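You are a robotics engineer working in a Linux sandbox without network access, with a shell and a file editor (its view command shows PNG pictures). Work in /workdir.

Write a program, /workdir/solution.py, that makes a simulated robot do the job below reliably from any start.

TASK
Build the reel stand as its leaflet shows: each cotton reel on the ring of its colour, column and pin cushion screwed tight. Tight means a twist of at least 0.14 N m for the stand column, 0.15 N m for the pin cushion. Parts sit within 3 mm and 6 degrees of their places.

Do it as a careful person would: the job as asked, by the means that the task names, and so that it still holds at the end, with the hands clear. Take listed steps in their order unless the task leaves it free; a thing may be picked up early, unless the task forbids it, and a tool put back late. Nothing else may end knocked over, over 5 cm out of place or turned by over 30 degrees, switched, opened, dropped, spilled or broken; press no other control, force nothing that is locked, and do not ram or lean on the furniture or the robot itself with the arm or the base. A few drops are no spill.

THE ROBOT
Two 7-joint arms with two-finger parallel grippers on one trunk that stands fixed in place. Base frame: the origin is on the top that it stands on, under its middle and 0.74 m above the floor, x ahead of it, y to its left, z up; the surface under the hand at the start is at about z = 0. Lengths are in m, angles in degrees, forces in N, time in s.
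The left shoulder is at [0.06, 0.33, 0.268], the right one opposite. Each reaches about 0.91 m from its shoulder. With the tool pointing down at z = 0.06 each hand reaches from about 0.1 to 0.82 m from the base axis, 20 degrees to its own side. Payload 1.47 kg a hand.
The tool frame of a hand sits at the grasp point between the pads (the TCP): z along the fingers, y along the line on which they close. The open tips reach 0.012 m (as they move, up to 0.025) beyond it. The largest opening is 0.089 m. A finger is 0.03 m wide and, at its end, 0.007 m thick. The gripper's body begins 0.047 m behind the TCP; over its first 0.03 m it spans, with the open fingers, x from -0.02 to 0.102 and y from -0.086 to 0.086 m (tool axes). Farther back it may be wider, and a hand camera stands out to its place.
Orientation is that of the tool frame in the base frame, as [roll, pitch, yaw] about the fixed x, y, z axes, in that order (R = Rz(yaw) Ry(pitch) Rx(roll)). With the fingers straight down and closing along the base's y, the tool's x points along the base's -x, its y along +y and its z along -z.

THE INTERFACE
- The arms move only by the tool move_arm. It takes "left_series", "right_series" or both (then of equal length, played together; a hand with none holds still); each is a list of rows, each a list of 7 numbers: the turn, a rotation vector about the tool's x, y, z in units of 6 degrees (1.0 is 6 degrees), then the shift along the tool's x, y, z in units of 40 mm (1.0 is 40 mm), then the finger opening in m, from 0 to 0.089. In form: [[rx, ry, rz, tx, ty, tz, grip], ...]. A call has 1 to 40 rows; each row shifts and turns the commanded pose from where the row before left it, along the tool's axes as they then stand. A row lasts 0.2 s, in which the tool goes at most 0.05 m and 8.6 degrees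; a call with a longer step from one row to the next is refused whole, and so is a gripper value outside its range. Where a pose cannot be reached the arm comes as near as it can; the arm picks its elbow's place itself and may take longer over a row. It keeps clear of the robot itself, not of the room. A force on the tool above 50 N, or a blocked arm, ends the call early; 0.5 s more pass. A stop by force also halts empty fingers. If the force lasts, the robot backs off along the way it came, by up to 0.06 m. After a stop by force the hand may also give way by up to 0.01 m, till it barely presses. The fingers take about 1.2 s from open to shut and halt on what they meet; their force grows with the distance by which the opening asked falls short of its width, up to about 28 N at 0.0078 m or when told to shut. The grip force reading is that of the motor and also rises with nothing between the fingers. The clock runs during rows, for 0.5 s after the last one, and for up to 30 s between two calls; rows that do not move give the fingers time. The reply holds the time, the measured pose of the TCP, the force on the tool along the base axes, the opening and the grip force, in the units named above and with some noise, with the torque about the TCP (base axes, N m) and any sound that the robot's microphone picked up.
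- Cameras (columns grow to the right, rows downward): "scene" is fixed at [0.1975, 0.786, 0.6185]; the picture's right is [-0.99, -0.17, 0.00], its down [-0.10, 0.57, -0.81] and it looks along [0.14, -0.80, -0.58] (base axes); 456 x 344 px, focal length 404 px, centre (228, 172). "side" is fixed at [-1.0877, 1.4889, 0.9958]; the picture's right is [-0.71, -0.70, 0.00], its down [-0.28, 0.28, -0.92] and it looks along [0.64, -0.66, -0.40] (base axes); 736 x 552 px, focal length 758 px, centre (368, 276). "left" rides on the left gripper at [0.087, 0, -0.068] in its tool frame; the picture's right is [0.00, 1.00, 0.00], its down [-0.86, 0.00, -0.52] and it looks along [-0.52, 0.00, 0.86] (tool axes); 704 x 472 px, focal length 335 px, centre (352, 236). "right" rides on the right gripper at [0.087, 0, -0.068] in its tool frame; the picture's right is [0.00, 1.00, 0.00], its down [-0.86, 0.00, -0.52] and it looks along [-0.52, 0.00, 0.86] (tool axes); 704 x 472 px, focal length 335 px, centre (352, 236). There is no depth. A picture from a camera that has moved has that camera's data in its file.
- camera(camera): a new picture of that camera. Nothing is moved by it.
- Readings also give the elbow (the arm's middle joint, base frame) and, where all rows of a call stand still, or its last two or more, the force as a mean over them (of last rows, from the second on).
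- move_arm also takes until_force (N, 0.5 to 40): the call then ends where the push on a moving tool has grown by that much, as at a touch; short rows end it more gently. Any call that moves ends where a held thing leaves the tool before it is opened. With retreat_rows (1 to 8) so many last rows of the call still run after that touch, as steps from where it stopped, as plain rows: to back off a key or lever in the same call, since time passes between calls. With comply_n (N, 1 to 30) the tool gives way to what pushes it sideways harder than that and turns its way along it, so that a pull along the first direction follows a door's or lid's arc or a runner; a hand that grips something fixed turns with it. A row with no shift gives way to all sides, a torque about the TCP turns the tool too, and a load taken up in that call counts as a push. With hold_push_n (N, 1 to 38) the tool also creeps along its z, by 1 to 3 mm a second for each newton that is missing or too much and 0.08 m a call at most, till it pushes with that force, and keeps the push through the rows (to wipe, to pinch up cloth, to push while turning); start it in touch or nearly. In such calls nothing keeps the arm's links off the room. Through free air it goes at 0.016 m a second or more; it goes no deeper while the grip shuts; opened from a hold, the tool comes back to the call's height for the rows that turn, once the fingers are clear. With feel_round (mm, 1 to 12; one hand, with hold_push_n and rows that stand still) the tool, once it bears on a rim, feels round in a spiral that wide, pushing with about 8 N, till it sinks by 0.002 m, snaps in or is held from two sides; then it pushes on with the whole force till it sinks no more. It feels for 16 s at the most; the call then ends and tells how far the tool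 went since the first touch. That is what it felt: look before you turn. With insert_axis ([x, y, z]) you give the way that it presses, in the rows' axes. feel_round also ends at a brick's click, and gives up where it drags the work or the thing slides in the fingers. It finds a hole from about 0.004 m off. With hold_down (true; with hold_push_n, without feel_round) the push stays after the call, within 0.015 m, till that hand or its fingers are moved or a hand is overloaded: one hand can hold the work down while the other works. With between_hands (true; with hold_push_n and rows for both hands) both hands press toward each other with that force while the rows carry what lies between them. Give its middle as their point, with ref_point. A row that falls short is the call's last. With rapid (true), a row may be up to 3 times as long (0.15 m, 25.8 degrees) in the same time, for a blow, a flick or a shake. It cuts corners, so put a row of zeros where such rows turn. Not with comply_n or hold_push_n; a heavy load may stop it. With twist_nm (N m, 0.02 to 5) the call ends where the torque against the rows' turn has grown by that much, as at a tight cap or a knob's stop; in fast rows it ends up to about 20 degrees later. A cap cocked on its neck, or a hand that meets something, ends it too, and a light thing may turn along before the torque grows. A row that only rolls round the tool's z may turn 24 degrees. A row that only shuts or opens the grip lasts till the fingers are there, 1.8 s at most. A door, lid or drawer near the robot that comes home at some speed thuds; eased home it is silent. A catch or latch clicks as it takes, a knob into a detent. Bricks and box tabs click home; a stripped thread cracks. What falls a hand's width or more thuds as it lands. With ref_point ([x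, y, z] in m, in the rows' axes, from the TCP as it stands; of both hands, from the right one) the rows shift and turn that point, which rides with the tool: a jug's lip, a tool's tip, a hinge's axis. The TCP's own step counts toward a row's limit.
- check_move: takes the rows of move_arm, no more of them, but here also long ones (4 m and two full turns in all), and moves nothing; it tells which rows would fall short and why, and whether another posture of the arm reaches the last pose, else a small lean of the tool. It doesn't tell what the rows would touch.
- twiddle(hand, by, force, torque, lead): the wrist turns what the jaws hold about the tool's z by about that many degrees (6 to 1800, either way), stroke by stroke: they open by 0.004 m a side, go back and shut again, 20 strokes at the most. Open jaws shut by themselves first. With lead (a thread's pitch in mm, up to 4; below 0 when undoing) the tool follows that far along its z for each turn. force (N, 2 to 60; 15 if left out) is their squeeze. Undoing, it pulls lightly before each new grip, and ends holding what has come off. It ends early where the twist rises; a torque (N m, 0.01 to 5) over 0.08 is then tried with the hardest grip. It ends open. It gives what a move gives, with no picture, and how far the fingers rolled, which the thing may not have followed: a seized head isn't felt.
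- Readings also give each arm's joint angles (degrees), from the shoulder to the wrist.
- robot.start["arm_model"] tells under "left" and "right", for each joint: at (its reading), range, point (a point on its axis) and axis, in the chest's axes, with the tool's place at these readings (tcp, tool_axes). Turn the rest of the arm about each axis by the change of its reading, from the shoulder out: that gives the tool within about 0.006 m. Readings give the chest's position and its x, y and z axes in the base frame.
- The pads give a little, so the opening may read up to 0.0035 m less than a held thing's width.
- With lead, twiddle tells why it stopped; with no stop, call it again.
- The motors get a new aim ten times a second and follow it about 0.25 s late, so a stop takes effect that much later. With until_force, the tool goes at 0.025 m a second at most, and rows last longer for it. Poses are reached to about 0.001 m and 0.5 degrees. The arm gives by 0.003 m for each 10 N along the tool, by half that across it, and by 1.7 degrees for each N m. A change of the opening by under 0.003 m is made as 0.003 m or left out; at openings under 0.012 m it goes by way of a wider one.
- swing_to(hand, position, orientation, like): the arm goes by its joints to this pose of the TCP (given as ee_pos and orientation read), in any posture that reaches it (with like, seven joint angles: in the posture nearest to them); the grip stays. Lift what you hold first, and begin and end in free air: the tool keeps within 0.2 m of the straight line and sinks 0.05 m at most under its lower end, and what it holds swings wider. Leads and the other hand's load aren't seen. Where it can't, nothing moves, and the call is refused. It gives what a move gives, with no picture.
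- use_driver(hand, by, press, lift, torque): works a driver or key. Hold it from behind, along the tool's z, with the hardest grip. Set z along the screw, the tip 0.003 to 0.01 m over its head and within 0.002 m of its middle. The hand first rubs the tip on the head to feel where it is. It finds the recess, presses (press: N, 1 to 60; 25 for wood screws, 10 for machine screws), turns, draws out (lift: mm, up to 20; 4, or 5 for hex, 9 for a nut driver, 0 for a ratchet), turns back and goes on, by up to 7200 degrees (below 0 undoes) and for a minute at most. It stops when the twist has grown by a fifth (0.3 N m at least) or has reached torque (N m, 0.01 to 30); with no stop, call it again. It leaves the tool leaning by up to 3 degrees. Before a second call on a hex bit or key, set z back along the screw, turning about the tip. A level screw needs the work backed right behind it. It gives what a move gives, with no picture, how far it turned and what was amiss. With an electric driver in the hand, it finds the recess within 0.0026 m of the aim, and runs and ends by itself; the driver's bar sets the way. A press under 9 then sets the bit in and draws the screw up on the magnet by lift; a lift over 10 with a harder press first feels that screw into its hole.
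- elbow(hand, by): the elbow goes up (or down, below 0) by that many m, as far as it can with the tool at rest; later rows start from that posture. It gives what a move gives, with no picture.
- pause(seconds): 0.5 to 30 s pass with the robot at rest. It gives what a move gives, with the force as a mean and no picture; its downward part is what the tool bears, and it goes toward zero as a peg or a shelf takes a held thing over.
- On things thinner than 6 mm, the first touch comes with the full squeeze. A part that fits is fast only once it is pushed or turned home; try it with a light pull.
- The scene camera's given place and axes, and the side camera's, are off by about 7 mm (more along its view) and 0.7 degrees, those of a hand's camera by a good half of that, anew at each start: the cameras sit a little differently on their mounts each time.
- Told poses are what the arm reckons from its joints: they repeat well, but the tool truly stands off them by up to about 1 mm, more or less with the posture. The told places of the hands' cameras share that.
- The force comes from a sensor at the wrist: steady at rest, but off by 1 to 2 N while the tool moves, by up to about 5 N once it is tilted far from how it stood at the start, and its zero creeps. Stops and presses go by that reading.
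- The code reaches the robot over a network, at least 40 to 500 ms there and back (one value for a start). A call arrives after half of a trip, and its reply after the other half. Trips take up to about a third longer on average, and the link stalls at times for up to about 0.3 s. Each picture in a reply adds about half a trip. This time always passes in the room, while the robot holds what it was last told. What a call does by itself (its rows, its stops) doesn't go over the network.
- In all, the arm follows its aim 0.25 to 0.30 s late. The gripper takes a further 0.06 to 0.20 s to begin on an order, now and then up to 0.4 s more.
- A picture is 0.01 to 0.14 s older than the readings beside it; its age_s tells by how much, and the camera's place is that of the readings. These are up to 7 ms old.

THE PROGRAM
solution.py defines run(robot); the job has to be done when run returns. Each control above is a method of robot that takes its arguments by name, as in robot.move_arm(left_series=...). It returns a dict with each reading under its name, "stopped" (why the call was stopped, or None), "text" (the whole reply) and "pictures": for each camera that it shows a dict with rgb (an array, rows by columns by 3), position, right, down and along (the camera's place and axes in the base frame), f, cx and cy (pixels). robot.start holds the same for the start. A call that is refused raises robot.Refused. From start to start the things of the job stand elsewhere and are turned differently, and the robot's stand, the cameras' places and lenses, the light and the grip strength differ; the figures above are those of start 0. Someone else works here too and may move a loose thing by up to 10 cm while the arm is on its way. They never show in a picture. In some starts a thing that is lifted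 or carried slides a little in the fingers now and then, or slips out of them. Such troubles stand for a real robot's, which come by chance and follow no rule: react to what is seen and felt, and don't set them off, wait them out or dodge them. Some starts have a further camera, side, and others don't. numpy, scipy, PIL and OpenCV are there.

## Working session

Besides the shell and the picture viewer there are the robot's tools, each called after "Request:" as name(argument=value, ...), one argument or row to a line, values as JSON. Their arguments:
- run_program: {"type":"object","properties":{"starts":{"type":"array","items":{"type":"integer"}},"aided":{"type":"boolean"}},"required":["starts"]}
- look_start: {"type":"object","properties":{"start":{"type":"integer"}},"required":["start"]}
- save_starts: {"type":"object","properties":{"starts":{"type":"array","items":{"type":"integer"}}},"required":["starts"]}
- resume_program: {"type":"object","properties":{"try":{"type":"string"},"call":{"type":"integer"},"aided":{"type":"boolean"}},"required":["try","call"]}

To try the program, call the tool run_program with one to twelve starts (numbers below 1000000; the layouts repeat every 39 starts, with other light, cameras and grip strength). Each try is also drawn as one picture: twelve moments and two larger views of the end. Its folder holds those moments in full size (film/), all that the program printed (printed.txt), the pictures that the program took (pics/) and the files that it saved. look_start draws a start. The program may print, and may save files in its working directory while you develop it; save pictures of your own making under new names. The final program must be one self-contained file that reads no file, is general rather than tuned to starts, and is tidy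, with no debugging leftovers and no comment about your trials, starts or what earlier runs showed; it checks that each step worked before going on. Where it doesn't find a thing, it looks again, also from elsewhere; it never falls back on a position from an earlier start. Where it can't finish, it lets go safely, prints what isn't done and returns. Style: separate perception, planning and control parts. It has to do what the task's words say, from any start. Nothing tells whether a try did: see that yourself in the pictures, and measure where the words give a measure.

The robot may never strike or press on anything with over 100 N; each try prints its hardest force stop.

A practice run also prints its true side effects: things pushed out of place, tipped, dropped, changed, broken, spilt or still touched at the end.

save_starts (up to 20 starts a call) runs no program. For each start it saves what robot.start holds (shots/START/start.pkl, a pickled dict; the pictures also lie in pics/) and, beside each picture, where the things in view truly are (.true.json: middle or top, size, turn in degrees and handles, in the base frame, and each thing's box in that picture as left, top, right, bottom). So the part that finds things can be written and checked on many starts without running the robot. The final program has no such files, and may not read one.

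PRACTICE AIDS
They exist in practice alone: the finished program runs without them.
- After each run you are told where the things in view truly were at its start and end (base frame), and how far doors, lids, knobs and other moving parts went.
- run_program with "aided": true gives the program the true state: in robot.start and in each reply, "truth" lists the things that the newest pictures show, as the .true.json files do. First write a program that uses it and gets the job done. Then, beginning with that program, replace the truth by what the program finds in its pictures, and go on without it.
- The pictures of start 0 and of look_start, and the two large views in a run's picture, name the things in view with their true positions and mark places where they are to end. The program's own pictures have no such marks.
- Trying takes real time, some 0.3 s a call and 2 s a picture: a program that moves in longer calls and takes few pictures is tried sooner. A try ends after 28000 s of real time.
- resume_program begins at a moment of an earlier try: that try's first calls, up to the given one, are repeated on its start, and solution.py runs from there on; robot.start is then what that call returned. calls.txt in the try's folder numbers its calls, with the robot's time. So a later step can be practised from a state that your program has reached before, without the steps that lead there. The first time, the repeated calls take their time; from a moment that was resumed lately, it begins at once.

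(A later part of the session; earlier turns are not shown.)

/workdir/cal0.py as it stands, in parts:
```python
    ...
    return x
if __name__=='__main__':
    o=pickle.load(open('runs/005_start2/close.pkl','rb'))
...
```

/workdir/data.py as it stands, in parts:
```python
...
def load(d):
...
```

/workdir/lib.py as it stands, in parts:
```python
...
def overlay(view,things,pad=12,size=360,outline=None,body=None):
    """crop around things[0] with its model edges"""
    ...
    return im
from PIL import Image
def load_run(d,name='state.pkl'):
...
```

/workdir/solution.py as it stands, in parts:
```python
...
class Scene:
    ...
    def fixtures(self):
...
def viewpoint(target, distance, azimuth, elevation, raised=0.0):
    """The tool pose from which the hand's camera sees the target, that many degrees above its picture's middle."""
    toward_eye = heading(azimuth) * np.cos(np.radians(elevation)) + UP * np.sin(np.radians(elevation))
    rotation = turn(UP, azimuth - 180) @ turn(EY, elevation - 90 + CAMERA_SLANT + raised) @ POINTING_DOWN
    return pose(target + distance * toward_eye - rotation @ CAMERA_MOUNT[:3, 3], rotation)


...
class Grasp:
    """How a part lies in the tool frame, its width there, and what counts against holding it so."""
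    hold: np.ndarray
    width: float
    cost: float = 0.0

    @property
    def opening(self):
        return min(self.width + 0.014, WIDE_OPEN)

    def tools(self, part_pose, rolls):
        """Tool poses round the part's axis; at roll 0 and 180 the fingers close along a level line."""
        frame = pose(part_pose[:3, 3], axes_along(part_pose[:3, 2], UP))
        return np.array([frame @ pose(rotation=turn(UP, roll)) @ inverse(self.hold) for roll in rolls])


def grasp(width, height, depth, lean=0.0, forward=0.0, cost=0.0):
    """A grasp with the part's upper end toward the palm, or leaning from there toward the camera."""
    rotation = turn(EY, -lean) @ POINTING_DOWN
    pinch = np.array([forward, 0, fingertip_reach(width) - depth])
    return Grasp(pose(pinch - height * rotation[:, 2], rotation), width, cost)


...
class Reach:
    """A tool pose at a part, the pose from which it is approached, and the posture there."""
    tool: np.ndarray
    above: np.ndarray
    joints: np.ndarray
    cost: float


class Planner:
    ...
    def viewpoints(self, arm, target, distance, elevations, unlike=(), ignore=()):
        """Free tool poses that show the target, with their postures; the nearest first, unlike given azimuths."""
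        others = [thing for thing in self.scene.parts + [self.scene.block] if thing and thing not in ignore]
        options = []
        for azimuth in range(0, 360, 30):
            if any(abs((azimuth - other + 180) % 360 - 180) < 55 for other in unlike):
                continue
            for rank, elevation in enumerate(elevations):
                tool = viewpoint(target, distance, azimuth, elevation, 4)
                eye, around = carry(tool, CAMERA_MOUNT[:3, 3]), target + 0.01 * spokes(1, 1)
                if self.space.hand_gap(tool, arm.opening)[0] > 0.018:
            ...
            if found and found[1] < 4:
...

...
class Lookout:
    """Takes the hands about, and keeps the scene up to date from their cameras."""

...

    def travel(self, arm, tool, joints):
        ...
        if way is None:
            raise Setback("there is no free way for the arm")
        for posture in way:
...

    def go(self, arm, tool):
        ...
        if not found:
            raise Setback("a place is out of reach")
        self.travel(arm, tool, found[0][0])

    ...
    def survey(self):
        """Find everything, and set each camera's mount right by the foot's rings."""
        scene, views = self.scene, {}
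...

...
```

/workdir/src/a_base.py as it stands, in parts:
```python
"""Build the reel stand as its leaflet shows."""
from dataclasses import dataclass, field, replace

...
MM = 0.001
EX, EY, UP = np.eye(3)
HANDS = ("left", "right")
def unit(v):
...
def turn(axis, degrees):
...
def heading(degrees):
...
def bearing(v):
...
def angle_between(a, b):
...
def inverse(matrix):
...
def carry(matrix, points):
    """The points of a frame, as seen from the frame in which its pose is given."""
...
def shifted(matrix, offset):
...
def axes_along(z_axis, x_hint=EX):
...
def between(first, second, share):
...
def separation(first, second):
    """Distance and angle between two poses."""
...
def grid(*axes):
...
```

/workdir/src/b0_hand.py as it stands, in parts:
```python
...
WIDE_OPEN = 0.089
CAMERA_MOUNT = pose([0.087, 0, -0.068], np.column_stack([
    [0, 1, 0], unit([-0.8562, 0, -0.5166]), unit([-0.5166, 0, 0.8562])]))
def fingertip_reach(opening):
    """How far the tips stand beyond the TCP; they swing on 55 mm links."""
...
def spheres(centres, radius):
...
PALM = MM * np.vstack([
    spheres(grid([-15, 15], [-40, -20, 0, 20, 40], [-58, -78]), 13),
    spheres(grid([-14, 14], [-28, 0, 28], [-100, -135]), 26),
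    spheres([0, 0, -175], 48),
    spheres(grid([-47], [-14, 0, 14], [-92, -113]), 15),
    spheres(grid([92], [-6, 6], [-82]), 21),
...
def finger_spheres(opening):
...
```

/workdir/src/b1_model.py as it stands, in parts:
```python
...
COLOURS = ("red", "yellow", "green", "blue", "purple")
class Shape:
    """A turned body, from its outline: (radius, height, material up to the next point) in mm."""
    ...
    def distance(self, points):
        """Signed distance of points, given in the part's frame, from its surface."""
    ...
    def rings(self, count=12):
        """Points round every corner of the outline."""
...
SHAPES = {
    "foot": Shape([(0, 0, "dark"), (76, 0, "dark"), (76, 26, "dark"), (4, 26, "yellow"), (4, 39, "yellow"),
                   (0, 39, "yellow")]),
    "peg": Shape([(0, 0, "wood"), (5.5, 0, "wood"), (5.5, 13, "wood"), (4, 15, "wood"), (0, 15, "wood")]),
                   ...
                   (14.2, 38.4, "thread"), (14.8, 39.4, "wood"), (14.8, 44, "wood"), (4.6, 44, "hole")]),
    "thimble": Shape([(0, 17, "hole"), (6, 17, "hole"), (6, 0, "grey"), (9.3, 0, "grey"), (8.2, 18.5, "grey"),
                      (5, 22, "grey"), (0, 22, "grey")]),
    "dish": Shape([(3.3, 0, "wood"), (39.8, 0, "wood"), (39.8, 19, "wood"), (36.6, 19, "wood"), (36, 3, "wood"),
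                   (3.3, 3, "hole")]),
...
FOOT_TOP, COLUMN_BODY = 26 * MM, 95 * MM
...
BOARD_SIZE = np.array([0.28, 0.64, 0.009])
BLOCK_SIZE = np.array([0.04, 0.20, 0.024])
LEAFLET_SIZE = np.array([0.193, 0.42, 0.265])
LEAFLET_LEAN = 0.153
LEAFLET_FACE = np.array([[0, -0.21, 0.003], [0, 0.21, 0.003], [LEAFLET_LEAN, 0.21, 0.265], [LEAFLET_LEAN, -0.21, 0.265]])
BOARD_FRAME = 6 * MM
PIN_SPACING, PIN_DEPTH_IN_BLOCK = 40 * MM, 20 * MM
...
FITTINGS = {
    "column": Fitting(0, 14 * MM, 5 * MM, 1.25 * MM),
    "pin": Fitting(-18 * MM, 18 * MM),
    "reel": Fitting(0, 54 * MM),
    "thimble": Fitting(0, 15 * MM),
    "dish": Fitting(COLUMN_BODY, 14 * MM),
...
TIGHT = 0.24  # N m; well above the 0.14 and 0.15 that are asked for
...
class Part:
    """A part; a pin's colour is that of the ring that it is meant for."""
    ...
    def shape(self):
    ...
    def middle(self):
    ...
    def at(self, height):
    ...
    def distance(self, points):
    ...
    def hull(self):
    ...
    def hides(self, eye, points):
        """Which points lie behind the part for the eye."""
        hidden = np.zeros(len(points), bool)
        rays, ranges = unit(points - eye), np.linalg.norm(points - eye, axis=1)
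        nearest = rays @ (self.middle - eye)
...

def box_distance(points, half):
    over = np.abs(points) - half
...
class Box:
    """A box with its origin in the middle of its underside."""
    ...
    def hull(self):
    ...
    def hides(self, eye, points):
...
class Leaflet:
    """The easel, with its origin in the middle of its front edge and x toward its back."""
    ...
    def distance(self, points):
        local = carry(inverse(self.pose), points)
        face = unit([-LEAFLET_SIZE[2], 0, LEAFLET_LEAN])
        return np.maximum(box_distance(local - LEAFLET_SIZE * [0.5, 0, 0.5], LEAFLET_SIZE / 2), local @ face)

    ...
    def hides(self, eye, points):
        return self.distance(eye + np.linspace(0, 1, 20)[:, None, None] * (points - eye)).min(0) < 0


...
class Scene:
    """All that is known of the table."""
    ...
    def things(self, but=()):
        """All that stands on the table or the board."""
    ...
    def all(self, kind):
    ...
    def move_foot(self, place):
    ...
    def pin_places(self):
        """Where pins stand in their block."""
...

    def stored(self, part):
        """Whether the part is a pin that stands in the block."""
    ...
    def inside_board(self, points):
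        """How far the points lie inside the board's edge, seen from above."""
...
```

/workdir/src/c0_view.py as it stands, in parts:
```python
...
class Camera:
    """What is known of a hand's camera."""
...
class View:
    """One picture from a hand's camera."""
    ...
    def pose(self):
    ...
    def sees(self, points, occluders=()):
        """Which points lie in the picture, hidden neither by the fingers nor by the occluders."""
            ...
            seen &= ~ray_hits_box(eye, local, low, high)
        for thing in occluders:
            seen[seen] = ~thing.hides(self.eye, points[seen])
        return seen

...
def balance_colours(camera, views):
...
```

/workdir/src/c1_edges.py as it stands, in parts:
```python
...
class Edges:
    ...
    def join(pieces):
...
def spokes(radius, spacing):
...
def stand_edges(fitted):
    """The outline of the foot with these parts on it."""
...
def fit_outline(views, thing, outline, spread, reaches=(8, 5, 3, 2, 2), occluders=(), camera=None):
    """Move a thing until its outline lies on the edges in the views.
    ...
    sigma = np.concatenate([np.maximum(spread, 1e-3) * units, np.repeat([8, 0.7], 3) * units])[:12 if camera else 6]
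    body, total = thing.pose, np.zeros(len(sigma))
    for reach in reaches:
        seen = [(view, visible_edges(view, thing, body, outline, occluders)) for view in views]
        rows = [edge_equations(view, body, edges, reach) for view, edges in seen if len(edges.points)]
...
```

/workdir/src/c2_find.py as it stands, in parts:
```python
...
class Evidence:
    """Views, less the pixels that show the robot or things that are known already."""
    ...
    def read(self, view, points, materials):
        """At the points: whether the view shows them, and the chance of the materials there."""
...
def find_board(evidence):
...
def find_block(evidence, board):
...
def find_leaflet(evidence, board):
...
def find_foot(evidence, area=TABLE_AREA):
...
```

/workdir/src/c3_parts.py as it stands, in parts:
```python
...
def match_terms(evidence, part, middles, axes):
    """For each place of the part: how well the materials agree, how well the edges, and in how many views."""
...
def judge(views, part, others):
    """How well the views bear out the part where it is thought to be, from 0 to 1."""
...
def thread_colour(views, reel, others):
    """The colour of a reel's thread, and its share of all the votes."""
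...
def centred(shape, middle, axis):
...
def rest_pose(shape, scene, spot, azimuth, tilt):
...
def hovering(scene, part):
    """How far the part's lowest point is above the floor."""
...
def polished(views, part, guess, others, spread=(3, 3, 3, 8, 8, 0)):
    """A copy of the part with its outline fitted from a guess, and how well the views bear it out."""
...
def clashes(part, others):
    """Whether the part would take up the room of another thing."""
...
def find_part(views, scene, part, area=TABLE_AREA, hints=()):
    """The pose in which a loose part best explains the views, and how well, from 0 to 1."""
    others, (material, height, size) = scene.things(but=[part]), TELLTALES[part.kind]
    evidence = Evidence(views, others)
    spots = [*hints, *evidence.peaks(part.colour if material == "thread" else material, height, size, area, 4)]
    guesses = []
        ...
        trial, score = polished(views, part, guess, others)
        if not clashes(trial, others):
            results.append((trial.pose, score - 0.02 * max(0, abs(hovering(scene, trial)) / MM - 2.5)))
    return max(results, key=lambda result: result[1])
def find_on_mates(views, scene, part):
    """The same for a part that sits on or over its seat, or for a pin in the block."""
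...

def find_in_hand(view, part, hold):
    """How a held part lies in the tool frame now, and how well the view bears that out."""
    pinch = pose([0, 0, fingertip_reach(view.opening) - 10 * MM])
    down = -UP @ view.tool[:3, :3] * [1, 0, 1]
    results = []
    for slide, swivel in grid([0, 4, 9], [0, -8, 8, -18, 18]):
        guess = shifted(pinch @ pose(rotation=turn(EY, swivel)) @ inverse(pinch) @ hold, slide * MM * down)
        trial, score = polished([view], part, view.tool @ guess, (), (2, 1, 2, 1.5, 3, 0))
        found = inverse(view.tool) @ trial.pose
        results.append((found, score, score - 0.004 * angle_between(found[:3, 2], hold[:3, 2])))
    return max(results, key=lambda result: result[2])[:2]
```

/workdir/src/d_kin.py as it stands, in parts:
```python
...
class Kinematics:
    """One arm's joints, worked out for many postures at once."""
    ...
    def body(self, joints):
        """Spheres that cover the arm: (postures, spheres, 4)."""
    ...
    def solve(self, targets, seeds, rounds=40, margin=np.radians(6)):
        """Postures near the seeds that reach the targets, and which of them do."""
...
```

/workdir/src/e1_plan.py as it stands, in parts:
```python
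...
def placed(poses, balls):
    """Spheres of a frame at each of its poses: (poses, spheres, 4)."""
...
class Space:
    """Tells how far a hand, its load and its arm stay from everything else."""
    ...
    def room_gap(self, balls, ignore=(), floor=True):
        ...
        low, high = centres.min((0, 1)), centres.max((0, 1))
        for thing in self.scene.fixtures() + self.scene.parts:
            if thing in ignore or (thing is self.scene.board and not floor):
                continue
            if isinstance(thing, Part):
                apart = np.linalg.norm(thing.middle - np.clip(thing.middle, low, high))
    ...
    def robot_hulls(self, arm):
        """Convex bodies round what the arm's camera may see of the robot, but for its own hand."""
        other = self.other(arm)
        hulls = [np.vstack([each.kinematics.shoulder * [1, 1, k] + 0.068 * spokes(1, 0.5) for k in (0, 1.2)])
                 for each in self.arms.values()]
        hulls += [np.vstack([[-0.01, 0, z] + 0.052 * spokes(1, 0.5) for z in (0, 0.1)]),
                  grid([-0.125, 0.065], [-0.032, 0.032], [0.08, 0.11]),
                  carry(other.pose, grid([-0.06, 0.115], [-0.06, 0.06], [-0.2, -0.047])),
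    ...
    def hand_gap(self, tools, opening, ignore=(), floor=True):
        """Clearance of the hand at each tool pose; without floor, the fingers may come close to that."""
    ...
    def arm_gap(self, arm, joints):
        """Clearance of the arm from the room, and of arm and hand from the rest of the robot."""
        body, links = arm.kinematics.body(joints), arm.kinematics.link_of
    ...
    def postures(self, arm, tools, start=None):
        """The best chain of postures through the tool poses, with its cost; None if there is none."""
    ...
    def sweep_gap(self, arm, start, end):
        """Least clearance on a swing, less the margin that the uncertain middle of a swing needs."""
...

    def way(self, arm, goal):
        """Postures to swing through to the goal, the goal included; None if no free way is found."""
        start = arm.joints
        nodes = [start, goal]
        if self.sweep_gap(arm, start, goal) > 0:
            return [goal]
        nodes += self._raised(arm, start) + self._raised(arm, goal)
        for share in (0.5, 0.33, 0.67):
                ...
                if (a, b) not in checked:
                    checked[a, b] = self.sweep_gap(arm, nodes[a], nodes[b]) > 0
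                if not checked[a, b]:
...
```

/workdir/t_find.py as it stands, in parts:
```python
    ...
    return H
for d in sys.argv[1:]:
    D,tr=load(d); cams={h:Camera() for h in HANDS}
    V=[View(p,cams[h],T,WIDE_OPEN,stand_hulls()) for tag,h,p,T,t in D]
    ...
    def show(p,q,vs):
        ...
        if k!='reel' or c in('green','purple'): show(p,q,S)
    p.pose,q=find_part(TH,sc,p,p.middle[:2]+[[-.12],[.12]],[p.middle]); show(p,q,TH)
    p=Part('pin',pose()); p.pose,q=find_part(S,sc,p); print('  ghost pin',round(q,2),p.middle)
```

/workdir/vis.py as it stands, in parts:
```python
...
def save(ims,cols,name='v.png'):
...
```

```bash
cd /workdir && python3 - <<'EOF'
s=open('src/b1_model.py').read()
old=s[s.index('''        hidden = np.zeros(len(points), bool)
        rays, ranges'''):s.index("def box_distance")]
new='''        ranges = np.linalg.norm(points - eye, axis=1)
        rays, offset, bound = (points - eye) / ranges[:, None], self.middle - eye, self.shape.bound
        nearest = rays @ offset
        near = (offset @ offset - nearest ** 2 < bound ** 2) & (nearest - bound < ranges)
        if near.any():
            depths = np.minimum(nearest[near, None] + np.linspace(-bound, bound, 24), ranges[near, None] - 3 * MM)
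            near[near] = self.distance(eye + depths[..., None] * rays[near, None]).min(1) < 0.5 * MM
        return near


'''
s=s.replace(old,new)
s=s.replace('''        return self.distance(eye + np.linspace(0, 1, 20)[:, None, None] * (points - eye)).min(0) < 0
''','''        start, ends = carry(inverse(self.pose), eye), carry(inverse(self.pose), points)
        before, behind = start @ LEAFLET_NORMAL, np.minimum(ends @ LEAFLET_NORMAL, 0)
        crossing = start + (before / (before - behind))[:, None] * (ends - start)
        return (behind < 0) & (abs(crossing[:, 1]) < LEAFLET_SIZE[1] / 2) & (crossing[:, 2] < LEAFLET_SIZE[2])
''')
s=s.replace('''        face = unit([-LEAFLET_SIZE[2], 0, LEAFLET_LEAN])
''','').replace("local @ face)","local @ LEAFLET_NORMAL)")
s=s.replace("BOARD_FRAME = 6 * MM","LEAFLET_NORMAL = unit([-LEAFLET_SIZE[2], 0, LEAFLET_LEAN])\nBOARD_FRAME = 6 * MM")
s=s.replace('''    def stored(self, part):''','''    def frame(self):
        """The four strips of the board's wooden frame."""
        length, width, height = BOARD_SIZE
        return [Box(self.board.pose @ pose(side * (BOARD_SIZE - BOARD_FRAME) / 2 * across), np.array(size))
                for across, size in ((EX, (BOARD_FRAME, width, height)), (EY, (length, BOARD_FRAME, height)))
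                for side in (-1, 1)]

    def stored(self, part):''')
open('src/b1_model.py','w').write(s)
s=open('src/c1_edges.py').read()
s=s.replace('''    body, total = thing.pose, np.zeros(len(sigma))
''','''    body, total = thing.pose, np.zeros(len(sigma))
    views = [view for view in views if not isinstance(thing, Part) or view.sees(thing.hull()).any()]
''')
open('src/c1_edges.py','w').write(s)
s=open('src/c0_view.py').read()
s=s.replace('''        for thing in occluders:
            seen[seen] = ~thing.hides(self.eye, points[seen])
''','''        eye = self.eye
        for thing in occluders:
            if seen.any():
                seen[seen] = ~thing.hides(eye, points[seen])
''')
open('src/c0_view.py','w').write(s)
s=open('src/c3_parts.py').read()
s=s.replace("    evidence = Evidence(views, others)\n",'''    evidence = Evidence(views, [thing for thing in others if thing is not scene.foot or part.kind == "column"]
                        + (scene.frame() if part.kind == "pin" else []))
''')
open('src/c3_parts.py','w').write(s)
s=open('t_find.py').read()
s=s.replace("    p.pose,q=find_part(TH","    if TH: p.pose,q=find_part(TH").replace("[p.middle]); show(p,q,TH)","[p.middle]); show(p,q,TH); IM+=[overlay(v,[p],size=280) for v in TH]").replace("for d in sys.argv","IM=[]\nfor d in sys.argv")+"save(IM,4)\n"
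open('t_find.py','w').write(s)
EOF
python3 -m cProfile -s tottime t_find.py runs/007_start{45,57,76} | head -52 | cut -c1-150
```

```text
runs/007_start45
  dish         q 0.87 [ 0.3 -0.6 -1.3] 1/0 [0.88 0.85 6.94]  t 4.1
  column       q 0.67 [ 0.3  0.8 -1.8] 91/91 [0.75 0.58 4.48]  t 5.9
  cushion      q 0.73 [-0.6 -0.1 -0.3] 1/0 [0.84 0.61 6.33]  t 7.7
  green reel   q 0.69 [-0.4  0.   1.4] 1/0 [0.59 0.78 5.03] ('green', np.float64(0.9200743560633056)) t 16.2
  purple reel  q 0.60 [ 0.   0.3 -0.8] 62/63 [0.6  0.61 3.5 ] ('purple', np.float64(0.9432698748016578)) t 24.0
  thimble      q 0.53 [-0.2 -0.8  2. ] 124/130 [0.36 0.71 7.98]  t 28.1
  thimble      q 0.35 [ 0.4 -0.1  0.4] 126/130 [0.16 0.55 2.  ]  t 29.6
  ghost pin 0.11 [ 0.2885 -0.0322  0.0559]
runs/007_start57
  dish         q 0.88 [ 0.2 -0.2  1. ] 11/12 [0.87 0.89 8.14]  t 4.5
  column       q 0.70 [ 0.2 -0.3 -0.5] 91/91 [0.79 0.6  7.97]  t 6.6
  cushion      q 0.74 [-0.4  0.1 -1. ] 1/0 [0.85 0.63 7.33]  t 8.7
  green reel   q 0.67 [-0.  -0.1  1. ] 0/0 [0.53 0.81 8.  ] ('green', np.float64(0.926411069673835)) t 17.3
  purple reel  q 0.69 [0.6 0.8 0.8] 1/0 [0.67 0.71 3.48] ('purple', np.float64(0.8851451920451242)) t 22.0
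  thimble      q 0.57 [ 1.  -0.2  1.2] 133/131 [0.41 0.72 7.66]  t 25.7
  thimble      q 0.48 [0.2 0.  1.1] 133/131 [0.31 0.66 2.  ]  t 27.1
  ghost pin 0.61 [0.1827 0.096  0.0104]
runs/007_start76
  dish         q 0.87 [-0.4  0.1 -0. ] 2/0 [0.89 0.86 8.75]  t 4.6
  column       q 0.63 [ 1.   1.6 -0.4] 89/88 [0.77 0.5  6.97]  t 6.5
  cushion      q 0.63 [0.9 1.  1.1] 71/73 [0.72 0.53 2.75]  t 7.7
  green reel   q 0.66 [ 0.5  0.  -0.1] 0/0 [0.54 0.78 8.42] ('green', np.float64(0.9380350516723566)) t 17.0
  purple reel  q 0.70 [ 0.2 -0.2 -0.4] 0/0 [0.6  0.81 5.75] ('purple', np.float64(0.674440124015371)) t 22.4
  thimble      q 0.61 [-0.8 -0.   0.2] 93/90 [0.72 0.5  6.94]  t 24.4
  ghost pin 0.56 [0.1804 0.1381 0.0123]
         15721637 function calls (15703996 primitive calls) in 99.001 seconds

   Ordered by: internal time

   ncalls  tottime  percall  cumtime  percall filename:lineno(function)
    77087    8.508    0.000   17.145    0.000 c0_view.py:101(project)
   213192    7.850    0.000    7.916    0.000 a_base.py:50(carry)
   592744    7.775    0.000    7.775    0.000 {method 'reduce' of 'numpy.ufunc' objects}
    60322    5.477    0.000   10.571    0.000 c0_view.py:109(lookup)
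     3458    5.049    0.001   18.725    0.005 c1_edges.py:31(turned_edges)
     1561    4.447    0.003   41.381    0.027 c3_parts.py:59(match_terms)
   196559    4.032    0.000    4.110    0.000 _methods.py:98(_clip)
   228984    2.445    0.000    6.586    0.000 _linalg.py:2623(norm)
    67528    1.977    0.000    4.816    0.000 b1_model.py:152(hides)
     9963    1.945    0.000   18.339    0.002 c2_find.py:24(read_edges)
    47580    1.684    0.000    5.658    0.000 numeric.py:1556(cross)
    15995    1.682    0.000    4.834    0.000 c0_view.py:113(chance)
    12077    1.611    0.000    3.624    0.000 b1_model.py:29(distance)
   301965    1.592    0.000    1.592    0.000 {method 'astype' of 'numpy.ndarray' objects}
   100001    1.526    0.000    5.302    0.000 a_base.py:19(unit)
   305969    1.524    0.000    2.280    0.000 numeric.py:1420(normalize_axis_tuple)
     4426    1.481    0.000    2.389    0.001 c0_view.py:43(cells)
    43071    1.472    0.000    2.400    0.000 a_base.py:88(ray_hits_box)
     9207    1.411    0.000   11.684    0.001 c0_view.py:116(sees)
   126229    1.233    0.000    2.874    0.000 a_base.py:46(inverse)
     3976    1.148    0.000    5.210    0.001 c1_edges.py:106(find_edges)
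```

View /workdir/v.png

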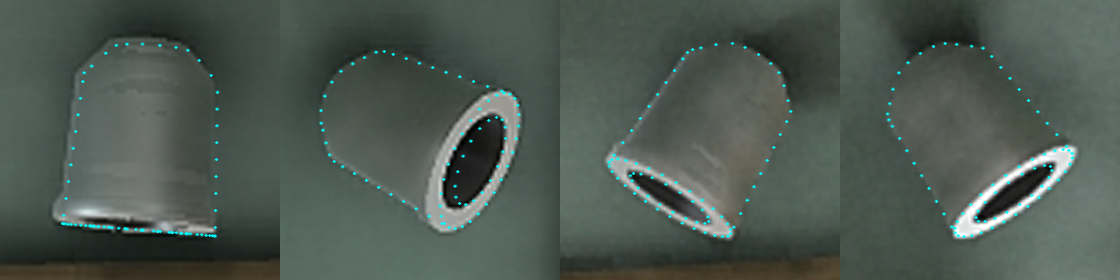

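```bash
cd /workdir && python3 - <<'EOF'
s=open('src/b1_model.py').read()
a=s.index('    "thimble": Shape'); b=s.index('    "dish": Shape')
s=s[:a]+'''    "thimble": Shape([(0, 17, "hole"), (6.5, 17, "hole"), (6.5, 0, "grey"), (9.5, 0, "grey"), (9.5, 1.5, "grey"),
                      (8.9, 3.5, "grey"), (8.3, 17.5, "grey"), (5, 22, "grey"), (0, 22, "grey")]),
'''+s[b:]
s=s.replace('''(4, 26, "yellow"), (4, 39, "yellow"),
                   (0, 39, "yellow")])''','''(4, 26, "yellow"), (4, 40, "yellow"),
                   (0, 40, "yellow")])''')
open('src/b1_model.py','w').write(s)

s=open('src/c3_parts.py').read()
s=s.replace('''        if not clashes(trial, others):
''','''        in_the_open = match_terms(evidence, trial, trial.middle[None], trial.axis[None])[2] > 0.3
        if in_the_open and not clashes(trial, others):
''')
a=s.index('def find_in_hand(')
s=s[:a]+'''def find_in_hand(view, part, hold):
    """How a held part lies in the tool frame now, and how well the view bears that out."""
    pinch = pose([0, 0, fingertip_reach(view.opening) - 10 * MM])
    down = -UP @ view.tool[:3, :3] * [1, 0, 1]
    results = []
    for slide, swivel in grid([0, 4, 9], [0, -6, 6, -16, 16]):
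        guess = shifted(pinch @ pose(rotation=turn(EY, swivel)) @ inverse(pinch) @ hold, slide * MM * down)
        trial, score = polished([view], part, view.tool @ guess, (), (2, 1, 1.5, 1, 4 if swivel else 0.2, 0))
        results.append((inverse(view.tool) @ trial.pose, score, score - 0.02 * bool(swivel) - 0.002 * slide))
    return max(results, key=lambda result: result[2])[:2]
'''
open('src/c3_parts.py','w').write(s)

s=open('src/e1_plan.py').read()
s=s.replace('''        for thing in self.scene.fixtures() + self.scene.parts:
            if thing in ignore or (thing is self.scene.board and not floor):
                continue
''','''        for thing in self.scene.things(but=ignore) + ([self.scene.board] if floor and self.scene.board else []):
''')
s=s.replace('''        other = self.other(arm)
        others = np.vstack([other.kinematics.body(other.joints)[0], placed(other.pose[None], PALM)[0],
                            placed(other.pose[None], finger_spheres(WIDE_OPEN))[0, ::4]])
''','''        other = self.other(arm)
        other_hand = np.vstack([PALM, finger_spheres(WIDE_OPEN)[::4]])
        others = np.vstack([other.kinematics.body(other.waiting)[0],
                            placed(other.kinematics.tools(other.waiting), other_hand)[0]])
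''')
s=s.replace('''"""Clearance of the arm from the room, and of arm and hand from the rest of the robot."""''','''"""Clearance of the arm from the room, and of arm and hand from the robot, its other arm waiting."""''')
s=s.replace('''    def way(self, arm, goal):
        """Postures to swing through to the goal, the goal included; None if no free way is found."""
        start = arm.joints
        nodes = [start, goal]
        if self.sweep_gap(arm, start, goal) > 0:
            return [goal]
''','''    def way(self, arm, goal, barred=()):
        """Postures to swing through to the goal, the goal included; None if no free way is found.

        barred lists pairs of postures between which the arm will not swing."""
        def free(first, second):
            return not any(np.abs(np.subtract(pair, [first, second])).max() < 0.05 for pair in barred) \\
                and self.sweep_gap(arm, first, second) > 0

        start = arm.joints
        nodes = [start, goal]
        if free(start, goal):
            return [goal]
''')
s=s.replace("checked[a, b] = self.sweep_gap(arm, nodes[a], nodes[b]) > 0","checked[a, b] = free(nodes[a], nodes[b])")
open('src/e1_plan.py','w').write(s)
EOF
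cat > src/f_arm.py <<'EOF'
# =============================================================================
# Control: one arm
# =============================================================================

class Setback(Exception):
    """A step did not work out; it may be tried again."""


class Refusal(Setback):
    """The robot did not take an order."""


class Arm:
    """Moves one arm, and keeps its readings, its commanded pose and what it holds."""

    def __init__(self, robot, name):
        self.robot, self.name = robot, name
        chest = pose(robot.start["chest position"], np.transpose(robot.start["chest axes"]))
        self.kinematics = Kinematics(robot.start["arm_model"][name], chest)
        self.camera = Camera()
        self.grip = WIDE_OPEN
        self.load, self.grasp = None, None
        self._read(robot.start)
        self.aim = self.pose
        self.waiting = self.joints

    def _read(self, reply):
        def value(key):
            return np.array(reply[f"{self.name}_{key}"], float)

        self.reply, self.stopped = reply, reply["stopped"]
        self.pose = pose(value("ee_pos"), Rotation.from_euler("xyz", value("orientation"), degrees=True).as_matrix())
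        self.joints = np.radians(value("joint angles"))
        self.opening = float(value("opening"))

    def _order(self, control, **arguments):
        try:
            self._read(control(**arguments))
        except self.robot.Refused as refusal:
            raise Refusal(f"the robot refused an order ({refusal})") from refusal

    @property
    def holding(self):
        """Whether the fingers are as far apart as the load is wide."""
        return bool(self.load) and abs(self.opening - self.grasp.width) < 4.5 * MM

    def load_spheres(self):
        return spheres(carry(self.grasp.hold, self.load.shape.rings(8)), 3 * MM)

    def _rows(self, targets, step, swivel):
        rows, last = [], self.aim
        for target in targets:
            distance, angle = separation(last, target)
            count = int(np.ceil(max(distance / step, angle / swivel, 1e-6)))
            stations = [between(last, target, k / count) for k in range(count + 1)]
            for before, after in zip(stations, stations[1:]):
                change = inverse(before) @ after
                rotvec = Rotation.from_matrix(change[:3, :3]).as_rotvec(degrees=True)
                rows.append(([*(rotvec / 6), *(change[:3, 3] / 0.04), self.grip], after))
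            last = target
        return rows

    def move(self, *targets, step=0.02, swivel=6.0, rest=0, **options):
        """Go straight through the targets, then rest for some rows. False if the move was stopped."""
        rows = self._rows(targets, step, swivel)
        rows += [([0.0] * 6 + [self.grip], rows[-1][1] if rows else self.aim)] * rest
        for first in range(0, len(rows), 40):
            batch = rows[first:first + 40]
            series = [[float(value) for value in row] for row, _ in batch]
            self._order(self.robot.move_arm, **{f"{self.name}_series": series}, **options)
            self.aim = self.pose if self.stopped or "hold_push_n" in options else batch[-1][1]
            if self.stopped:
                return False
        return True

    def glide(self, *targets, **options):
        """A straight move that has to arrive."""
        if not self.move(*targets, **options):
            raise Setback(f"a move ended early ({self.stopped})")
        if separation(self.pose, targets[-1])[0] > 6 * MM:
            raise Setback("a move fell short")

    def set_grip(self, opening):
        if opening != self.grip:
            self.grip = float(np.clip(opening, 0, WIDE_OPEN))
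            self.move(rest=1)

    def swing(self, target, joints):
        orientation = Rotation.from_matrix(target[:3, :3]).as_euler("xyz", degrees=True)
        self._order(self.robot.swing_to, hand=self.name, position=target[:3, 3].tolist(),
                    orientation=orientation.tolist(), like=np.degrees(joints).tolist())
        self.aim = self.pose if self.stopped else target
        if self.stopped:
            raise Setback(f"a swing ended early ({self.stopped})")

    def twiddle(self, degrees, pitch, torque, squeeze):
        """Turn what is between the fingers, which end open: how far they rolled, and whether the twist stopped them."""
        self._order(self.robot.twiddle, hand=self.name, by=degrees, force=squeeze, torque=torque,
                    lead=float(np.copysign(pitch / MM, degrees)))
        self.aim, self.grip = self.pose, self.opening
        return abs(self.reply.get("fingers rolled", 0.0)), "torque asked" in (self.stopped or "")

    def pause(self, seconds=0.5):
        self._order(self.robot.pause, seconds=seconds)

    def picture(self):
        return self.robot.camera(camera=self.name)["pictures"][self.name]
EOF
cat > src/e2_grasp.py <<'EOF'
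# =============================================================================
# Planning: where to look from, how to hold a part and where to put it
# =============================================================================

POINTING_DOWN = np.diag([-1.0, 1.0, -1.0])
CAMERA_SLANT = angle_between(CAMERA_MOUNT[:3, 2], UP)
HOVER = 0.06
# The heights on each kind's axis that the pads take when it is turned over, and its width there.
WAISTS = {"column": ((0.068, 0.055, 0.080), 0.029), "pin": ((0.055, 0.062), 0.008), "reel": ((0.028, 0.020), 0.0296),
          "thimble": ((0.011,), 0.0185), "dish": ((0.010,), 0.080), "cushion": ((0.039,), 0.050)}
# The same for a grasp from its upper end, with how far behind the fingertips that place may lie, best first.
SHOULDERS = {"column": (0.085, 0.029, (0.020, 0.012)), "pin": (0.064, 0.008, (0.012, 0.008)),
             "reel": (0.038, 0.0296, (0.013, 0.008)), "thimble": (0.014, 0.018, (0.008, 0.005)),
             "dish": (0.012, 0.080, (0.007, 0.004)), "cushion": (0.039, 0.050, (0.013, 0.009))}


def viewpoint(target, distance, azimuth, elevation, raised=0.0):
    """The tool pose from which the hand's camera sees the target, that many degrees above its picture's middle."""
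    toward_eye = heading(azimuth) * np.cos(np.radians(elevation)) + UP * np.sin(np.radians(elevation))
    rotation = turn(UP, azimuth - 180) @ turn(EY, elevation - 90 + CAMERA_SLANT + raised) @ POINTING_DOWN
    return pose(target + distance * toward_eye - rotation @ CAMERA_MOUNT[:3, 3], rotation)


@dataclass(eq=False)
class Grasp:
    """How a part lies in the tool frame, its width there, and what counts against holding it so."""
    hold: np.ndarray
    width: float
    cost: float = 0.0
    slack: float = 0.014

    @property
    def opening(self):
        return min(self.width + self.slack, WIDE_OPEN)

    @property
    def lean(self):
        return angle_between(self.hold[:3, 2], -UP)

    def tools(self, place, rolls):
        """Tool poses round the axis of the part at a place; at roll 0 and 180 the fingers close along a level line."""
        frame = pose(place[:3, 3], axes_along(place[:3, 2], UP))
        return np.array([frame @ pose(rotation=turn(UP, roll)) @ inverse(self.hold) for roll in rolls])

    def aligned(self, tool, place):
        """The tool pose, turned least from the given one, with which the part is at the place."""
        rotation = Rotation.align_vectors([place[:3, 2]], [tool[:3, :3] @ self.hold[:3, 2]])[0].as_matrix() @ tool[:3, :3]
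        return pose(place[:3, 3] - rotation @ self.hold[:3, 3], rotation)


def grasp_at(width, height, depth, lean=0.0, forward=0.0, cost=0.0):
    """A grasp with the part's upper end toward the palm, or leaning from there toward the camera."""
    rotation = turn(EY, -lean) @ POINTING_DOWN
    pinch = np.array([forward, 0, fingertip_reach(width) - depth])
    return Grasp(pose(pinch - height * rotation[:, 2], rotation), width, cost)


def with_narrow_openings(grasps):
    return sorted(grasps + [replace(grasp, slack=0.007, cost=grasp.cost + 1) for grasp in grasps],
                  key=lambda grasp: grasp.cost)


def top_grasps(part):
    height, width, depths = SHOULDERS[part.kind]
    return with_narrow_openings([grasp_at(width, height, depth, cost=0.5 * rank) for rank, depth in enumerate(depths)])


def leaning_grasps(part, tilt):
    """Grasps with which the part can be brought to the given tilt."""
    heights, width = WAISTS[part.kind]
    halfway = (part.tilt + tilt) / 2
    grasps = [grasp_at(width, height, depth, side * (halfway + off), forward,
                       abs(off) / 40 + 0.3 * rank + (0.014 - depth) / 0.008 + abs(forward) / 0.012)
              for rank, height in enumerate(heights) for side in (1, -1) for off in (0, -8, 8, -15, 15, -30, 30, 45)
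              for depth in (0.014, 0.009, 0.005, 0.002) for forward in (0, -0.009, 0.009)
              if max(abs(halfway + off - part.tilt), abs(halfway + off - tilt)) < 68]
    return with_narrow_openings([grasp for grasp in grasps if (
        part.shape.distance(carry(inverse(grasp.hold), PALM[:, :3])) - PALM[:, 3]).min() > 3 * MM])


def next_tilt(part):
    """The tilt at which a part is set down next; one move turns it by little more than a right angle."""
    return 0 if part.tilt < 108 else 70 if part.kind == "cushion" else 90


def look_height(part):
    """How far over its seat a held part leaves the camera a view of its mate."""
    return FITTINGS[part.kind].entry + (0.09 if part.kind == "dish" else 0.025)


@dataclass(eq=False)
class Reach:
    """A tool pose at a part, the pose from which it is approached, and the posture there."""
    tool: np.ndarray
    above: np.ndarray
    joints: np.ndarray
    cost: float


@dataclass(eq=False)
class Plan:
    """Which arm takes a part and how; tilt is that at which it is set down, or None if it goes onto the stand."""
    arm: object
    grasp: Grasp
    reach: Reach
    cost: float
    tilt: float = None


class Planner:
    """Chooses grasps and tool poses that are free and within an arm's reach."""

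    def __init__(self, space):
        self.space, self.scene = space, space.scene
        self.failed = []

    def viewpoints(self, arm, target, distance, elevations, unlike=(), ignore=()):
        """Free tool poses that show the target, with their postures; the nearest first, unlike given azimuths."""
        others, around, options = self.scene.things(but=ignore), target + 0.01 * spokes(1, 1), []
        for azimuth in range(0, 360, 30):
            if any(abs((azimuth - other + 180) % 360 - 180) < 55 for other in unlike):
                continue
            for rank, elevation in enumerate(elevations):
                tool = viewpoint(target, distance, azimuth, elevation, 4)
                if self.space.hand_gap(tool, arm.opening)[0] > 0.018:
                    eye = carry(tool, CAMERA_MOUNT[:3, 3])
                    hidden = np.any([thing.hides(eye, around) for thing in others], 0).mean()
                    options.append((4 * hidden + 0.7 * rank + separation(arm.pose, tool)[1] / 120, azimuth, tool))
        for _, azimuth, tool in sorted(options, key=lambda option: option[0]):
            found = self.space.postures(arm, [tool])
            if found and found[1] < 4:
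                yield tool, found[0][0], azimuth

    def free_tools(self, part, grasp, tools, away, ignore=()):
        """Those tool poses that leave the hand room at the part and on its way out: (cost, tool, tool above)."""
        ignore = [part, *ignore]
        tips = placed(tools, finger_spheres(grasp.width))
        over_floor = (tips[..., 2] - tips[..., 3] - self.scene.floor(tips[..., :3])).min(1)
        tools = tools[(tools[:, 2, 2] < -0.35) & (over_floor > 0.8 * MM)]
        gaps = np.full(len(tools), 1.0)
        for share, opening in ((0, grasp.opening), (0, grasp.width), (0.15, grasp.opening), (0.35, grasp.opening),
                               (0.65, grasp.opening), (1, grasp.opening), (1, WIDE_OPEN)):
            if not len(tools):
                return []
            raised = [shifted(tool, share * away) for tool in tools]
            gaps = np.minimum(gaps, self.space.hand_gap(raised, opening, ignore, floor=False) - 4 * MM * (share == 1))
            tools, gaps = tools[gaps > 0.5 * MM], gaps[gaps > 0.5 * MM]
        if not len(tools):
            return []
        sight = spheres(np.linspace(CAMERA_MOUNT[:3, 3], carry(grasp.hold, part.shape.middle), 12)[:-3], 14 * MM)
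        blocked = np.any([self.space.room_gap(placed(np.array([shifted(tool, rise * UP) for tool in tools]), sight),
                                              ignore, floor=False) < 0 for rise in (0.02, HOVER)], 0)
        return [(grasp.cost + (max(0, 0.01 - gap) / 0.005) ** 2 + 2 * hidden, tool, shifted(tool, away))
                for gap, hidden, tool in zip(gaps, blocked, tools)]

    def reach(self, arm, options, most=6):
        """The best of the options that the arm can reach; those like an earlier failure count as worse."""
        def price(option):
            cost, tool, _ = option
            alike = sum(other is arm and separation(tool, failed)[0] < 0.03 and separation(tool, failed)[1] < 25
                        for other, failed in self.failed)
            return cost + 2 * alike + separation(arm.pose, tool)[1] / 500

        reaches = []
        for cost, (_, tool, above) in sorted(zip(map(price, options), options), key=lambda each: each[0]):
            if reaches and (len(reaches) == most or min(each.cost for each in reaches) < cost + 0.3):
                break
            found = self.space.postures(arm, [above, tool])
            if found:
                reaches.append(Reach(tool, above, found[0][0], cost + found[1]))
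        return min(reaches, key=lambda each: each.cost, default=None)

    def to_part(self, arm, part, grasp):
        rolls = range(0, 360, 15) if part.tilt < 25 or part.tilt > 155 else (0, 180, -15, 15, 165, 195, -30, 30, 150, 210)
        tools = grasp.tools(part.pose, rolls)
        options = self.free_tools(part, grasp, tools, HOVER * UP)
        return self.reach(arm, [(cost + 4 * abs(tool[2, 1]), tool, above) for cost, tool, above in options])

    def to_seat(self, arm, part, grasp):
        seat, stand = self.scene.seat(part), self.scene.stand()
        top = max(other.at(other.shape.height)[2] for other in stand)
        away = max(look_height(part), top + 0.02 - seat[2, 3]) * seat[:3, 2]
        mates = [other for other in stand if np.linalg.norm((other.pose - seat)[:2, 3]) < 0.02]
        tight = replace(grasp, slack=0.007)
        return self.reach(arm, self.free_tools(part, tight, grasp.tools(seat, range(0, 360, 15)), away, mates))

    def to_floor(self, arm, part, grasp, tilt):
        for spot in self.free_spots(part):
            tools = np.concatenate([grasp.tools(rest_pose(part.shape, self.scene, spot, azimuth, tilt), (0, 180))
                                    for azimuth in range(0, 360, 30)]) if tilt else \
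                grasp.tools(pose(spot), range(0, 360, 20))
            reach = self.reach(arm, self.free_tools(part, replace(grasp, slack=0.014), tools, HOVER * UP), most=3)
            if reach:
                return reach
        return None

    def free_spots(self, part):
        """Level places on the board, roomy ones near the part first."""
        half = BOARD_SIZE[:2] / 2 - 0.05
        spots = carry(self.scene.board.pose, grid(np.arange(-half[0], half[0], 0.015),
                                                  np.arange(-half[1], half[1], 0.015), [BOARD_SIZE[2]]))
        room = np.min([thing.distance(spots + 0.012 * UP) for thing in self.scene.things(but=[part])], 0)
        cost = np.maximum(0, 0.08 - room) / 0.015 + np.maximum(0, 0.26 - spots[:, 0]) / 0.05 \
            + np.linalg.norm((spots - part.middle)[:, :2], axis=1) / 0.15
        chosen = []
        for index in np.argsort(cost):
            if room[index] > part.shape.radius + 0.012 and all(np.linalg.norm(spots[index] - spot) > 0.06 for spot in chosen):
                chosen.append(spots[index])
        return chosen[:4]

    def _best_plan(self, part, grasps, tilt):
        best = None
        for arm in sorted(self.space.arms.values(), key=lambda arm: np.linalg.norm(arm.pose[:3, 3] - part.middle)):
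            handicap, found = 0.4 * (np.abs(arm.joints - arm.waiting).max() < 0.1), 0
            for grasp in grasps:
                if found == 4 or (best and best.cost < 2 * grasp.cost + handicap + 0.6):
                    break
                pick = self.to_part(arm, part, grasp)
                place = pick and (self.to_seat(arm, part, grasp) if tilt is None else self.to_floor(arm, part, grasp, tilt))
                if place:
                    found += 1
                    if not best or pick.cost + place.cost + handicap < best.cost:
                        best = Plan(arm, grasp, pick, pick.cost + place.cost + handicap, tilt)
        return best

    def plan(self, part):
        """Onto the stand if the part can be taken as it must be held there, else to a better place on the board."""
        plan = self._best_plan(part, top_grasps(part), None) if part.tilt < 25 else None
        if not plan and part.kind == "pin":
            plan = self._best_plan(part, leaning_grasps(part, 0), None)
        return plan or self.plan_move(part)

    def plan_move(self, part):
        return None if part.kind == "pin" else self._best_plan(part, leaning_grasps(part, next_tilt(part)), next_tilt(part))

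    def foot_shift(self):
        """A short, free shift after which the foot lies flat and firm; None if it does so already."""
        scene, foot = self.scene, self.scene.foot
        shifts = grid(*[np.arange(-0.046, 0.047, 0.002)] * 2, [0])
        shifts = shifts[np.linalg.norm(shifts, axis=1) < 0.0465]
        inside = scene.inside_board(foot.at(0) + shifts)
        firmness = np.where(inside < -foot.shape.radius - 4 * MM, 0.055, np.minimum(inside, 0.055))
        length = np.linalg.norm(shifts, axis=1)
        if firmness[length.argmin()] > 0.042:
            return None
        free = np.ones(len(shifts), bool)
        for thing in scene.things(but=scene.stand()):
            room = [np.linalg.norm((foot.at(0) + share * shifts)[:, None, :2] - thing.hull()[:, :2], axis=-1).min(1)
                    - foot.shape.radius for share in (0, 0.5, 1)]
            free &= np.min(room, 0) > np.minimum(8 * MM, room[0] - MM)
        best = np.argmax(np.where(free, firmness - 0.1 * length, -1))
        return shifts[best] if firmness[best] > firmness[length.argmin()] + 8 * MM else None

    def plan_drag(self, shift):
        """The foot is drawn by its stud, with a finger behind it."""
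        foot, grasp, plans = self.scene.foot, grasp_at(0.008, FOOT_TOP + 9 * MM, 5 * MM), []
        tools = grasp.tools(foot.pose, range(0, 360, 10))
        ignore = self.scene.stand()
        options = [(cost + 2 * (1 - abs(tool[:3, 1] @ unit(shift))), tool, above)
                   for cost, tool, above in self.free_tools(foot, grasp, tools, HOVER * UP, ignore)
                   if self.space.hand_gap(shifted(tool, shift), grasp.opening, ignore, floor=False)[0] > 3 * MM]
        for arm in self.space.arms.values():
            reach = self.reach(arm, options)
            if reach:
                plans.append(Plan(arm, grasp, reach, reach.cost))
        return min(plans, key=lambda plan: plan.cost, default=None)
EOF
cat > src/g_look.py <<'EOF'
# =============================================================================
# Control: getting about and looking
# =============================================================================

SURVEY_LANES = {"right": (-0.04, -0.22, -0.40), "left": (0.04, 0.20, 0.36)}
# A sweep goes out along the lanes and back: the x of the point looked at, the azimuth and the elevation.
SWEEPS = (((0.33, 180, 70), (0.26, 0, 65)), ((0.42, 150, 62), (0.20, -35, 72)), ((0.28, 215, 75), (0.34, 40, 70)))
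LOOSE_PARTS = [("dish", ""), ("column", ""), ("cushion", "")] + [("reel", colour) for colour in COLOURS] + [("thimble", "")]
# The least match with which a thing counts as seen.
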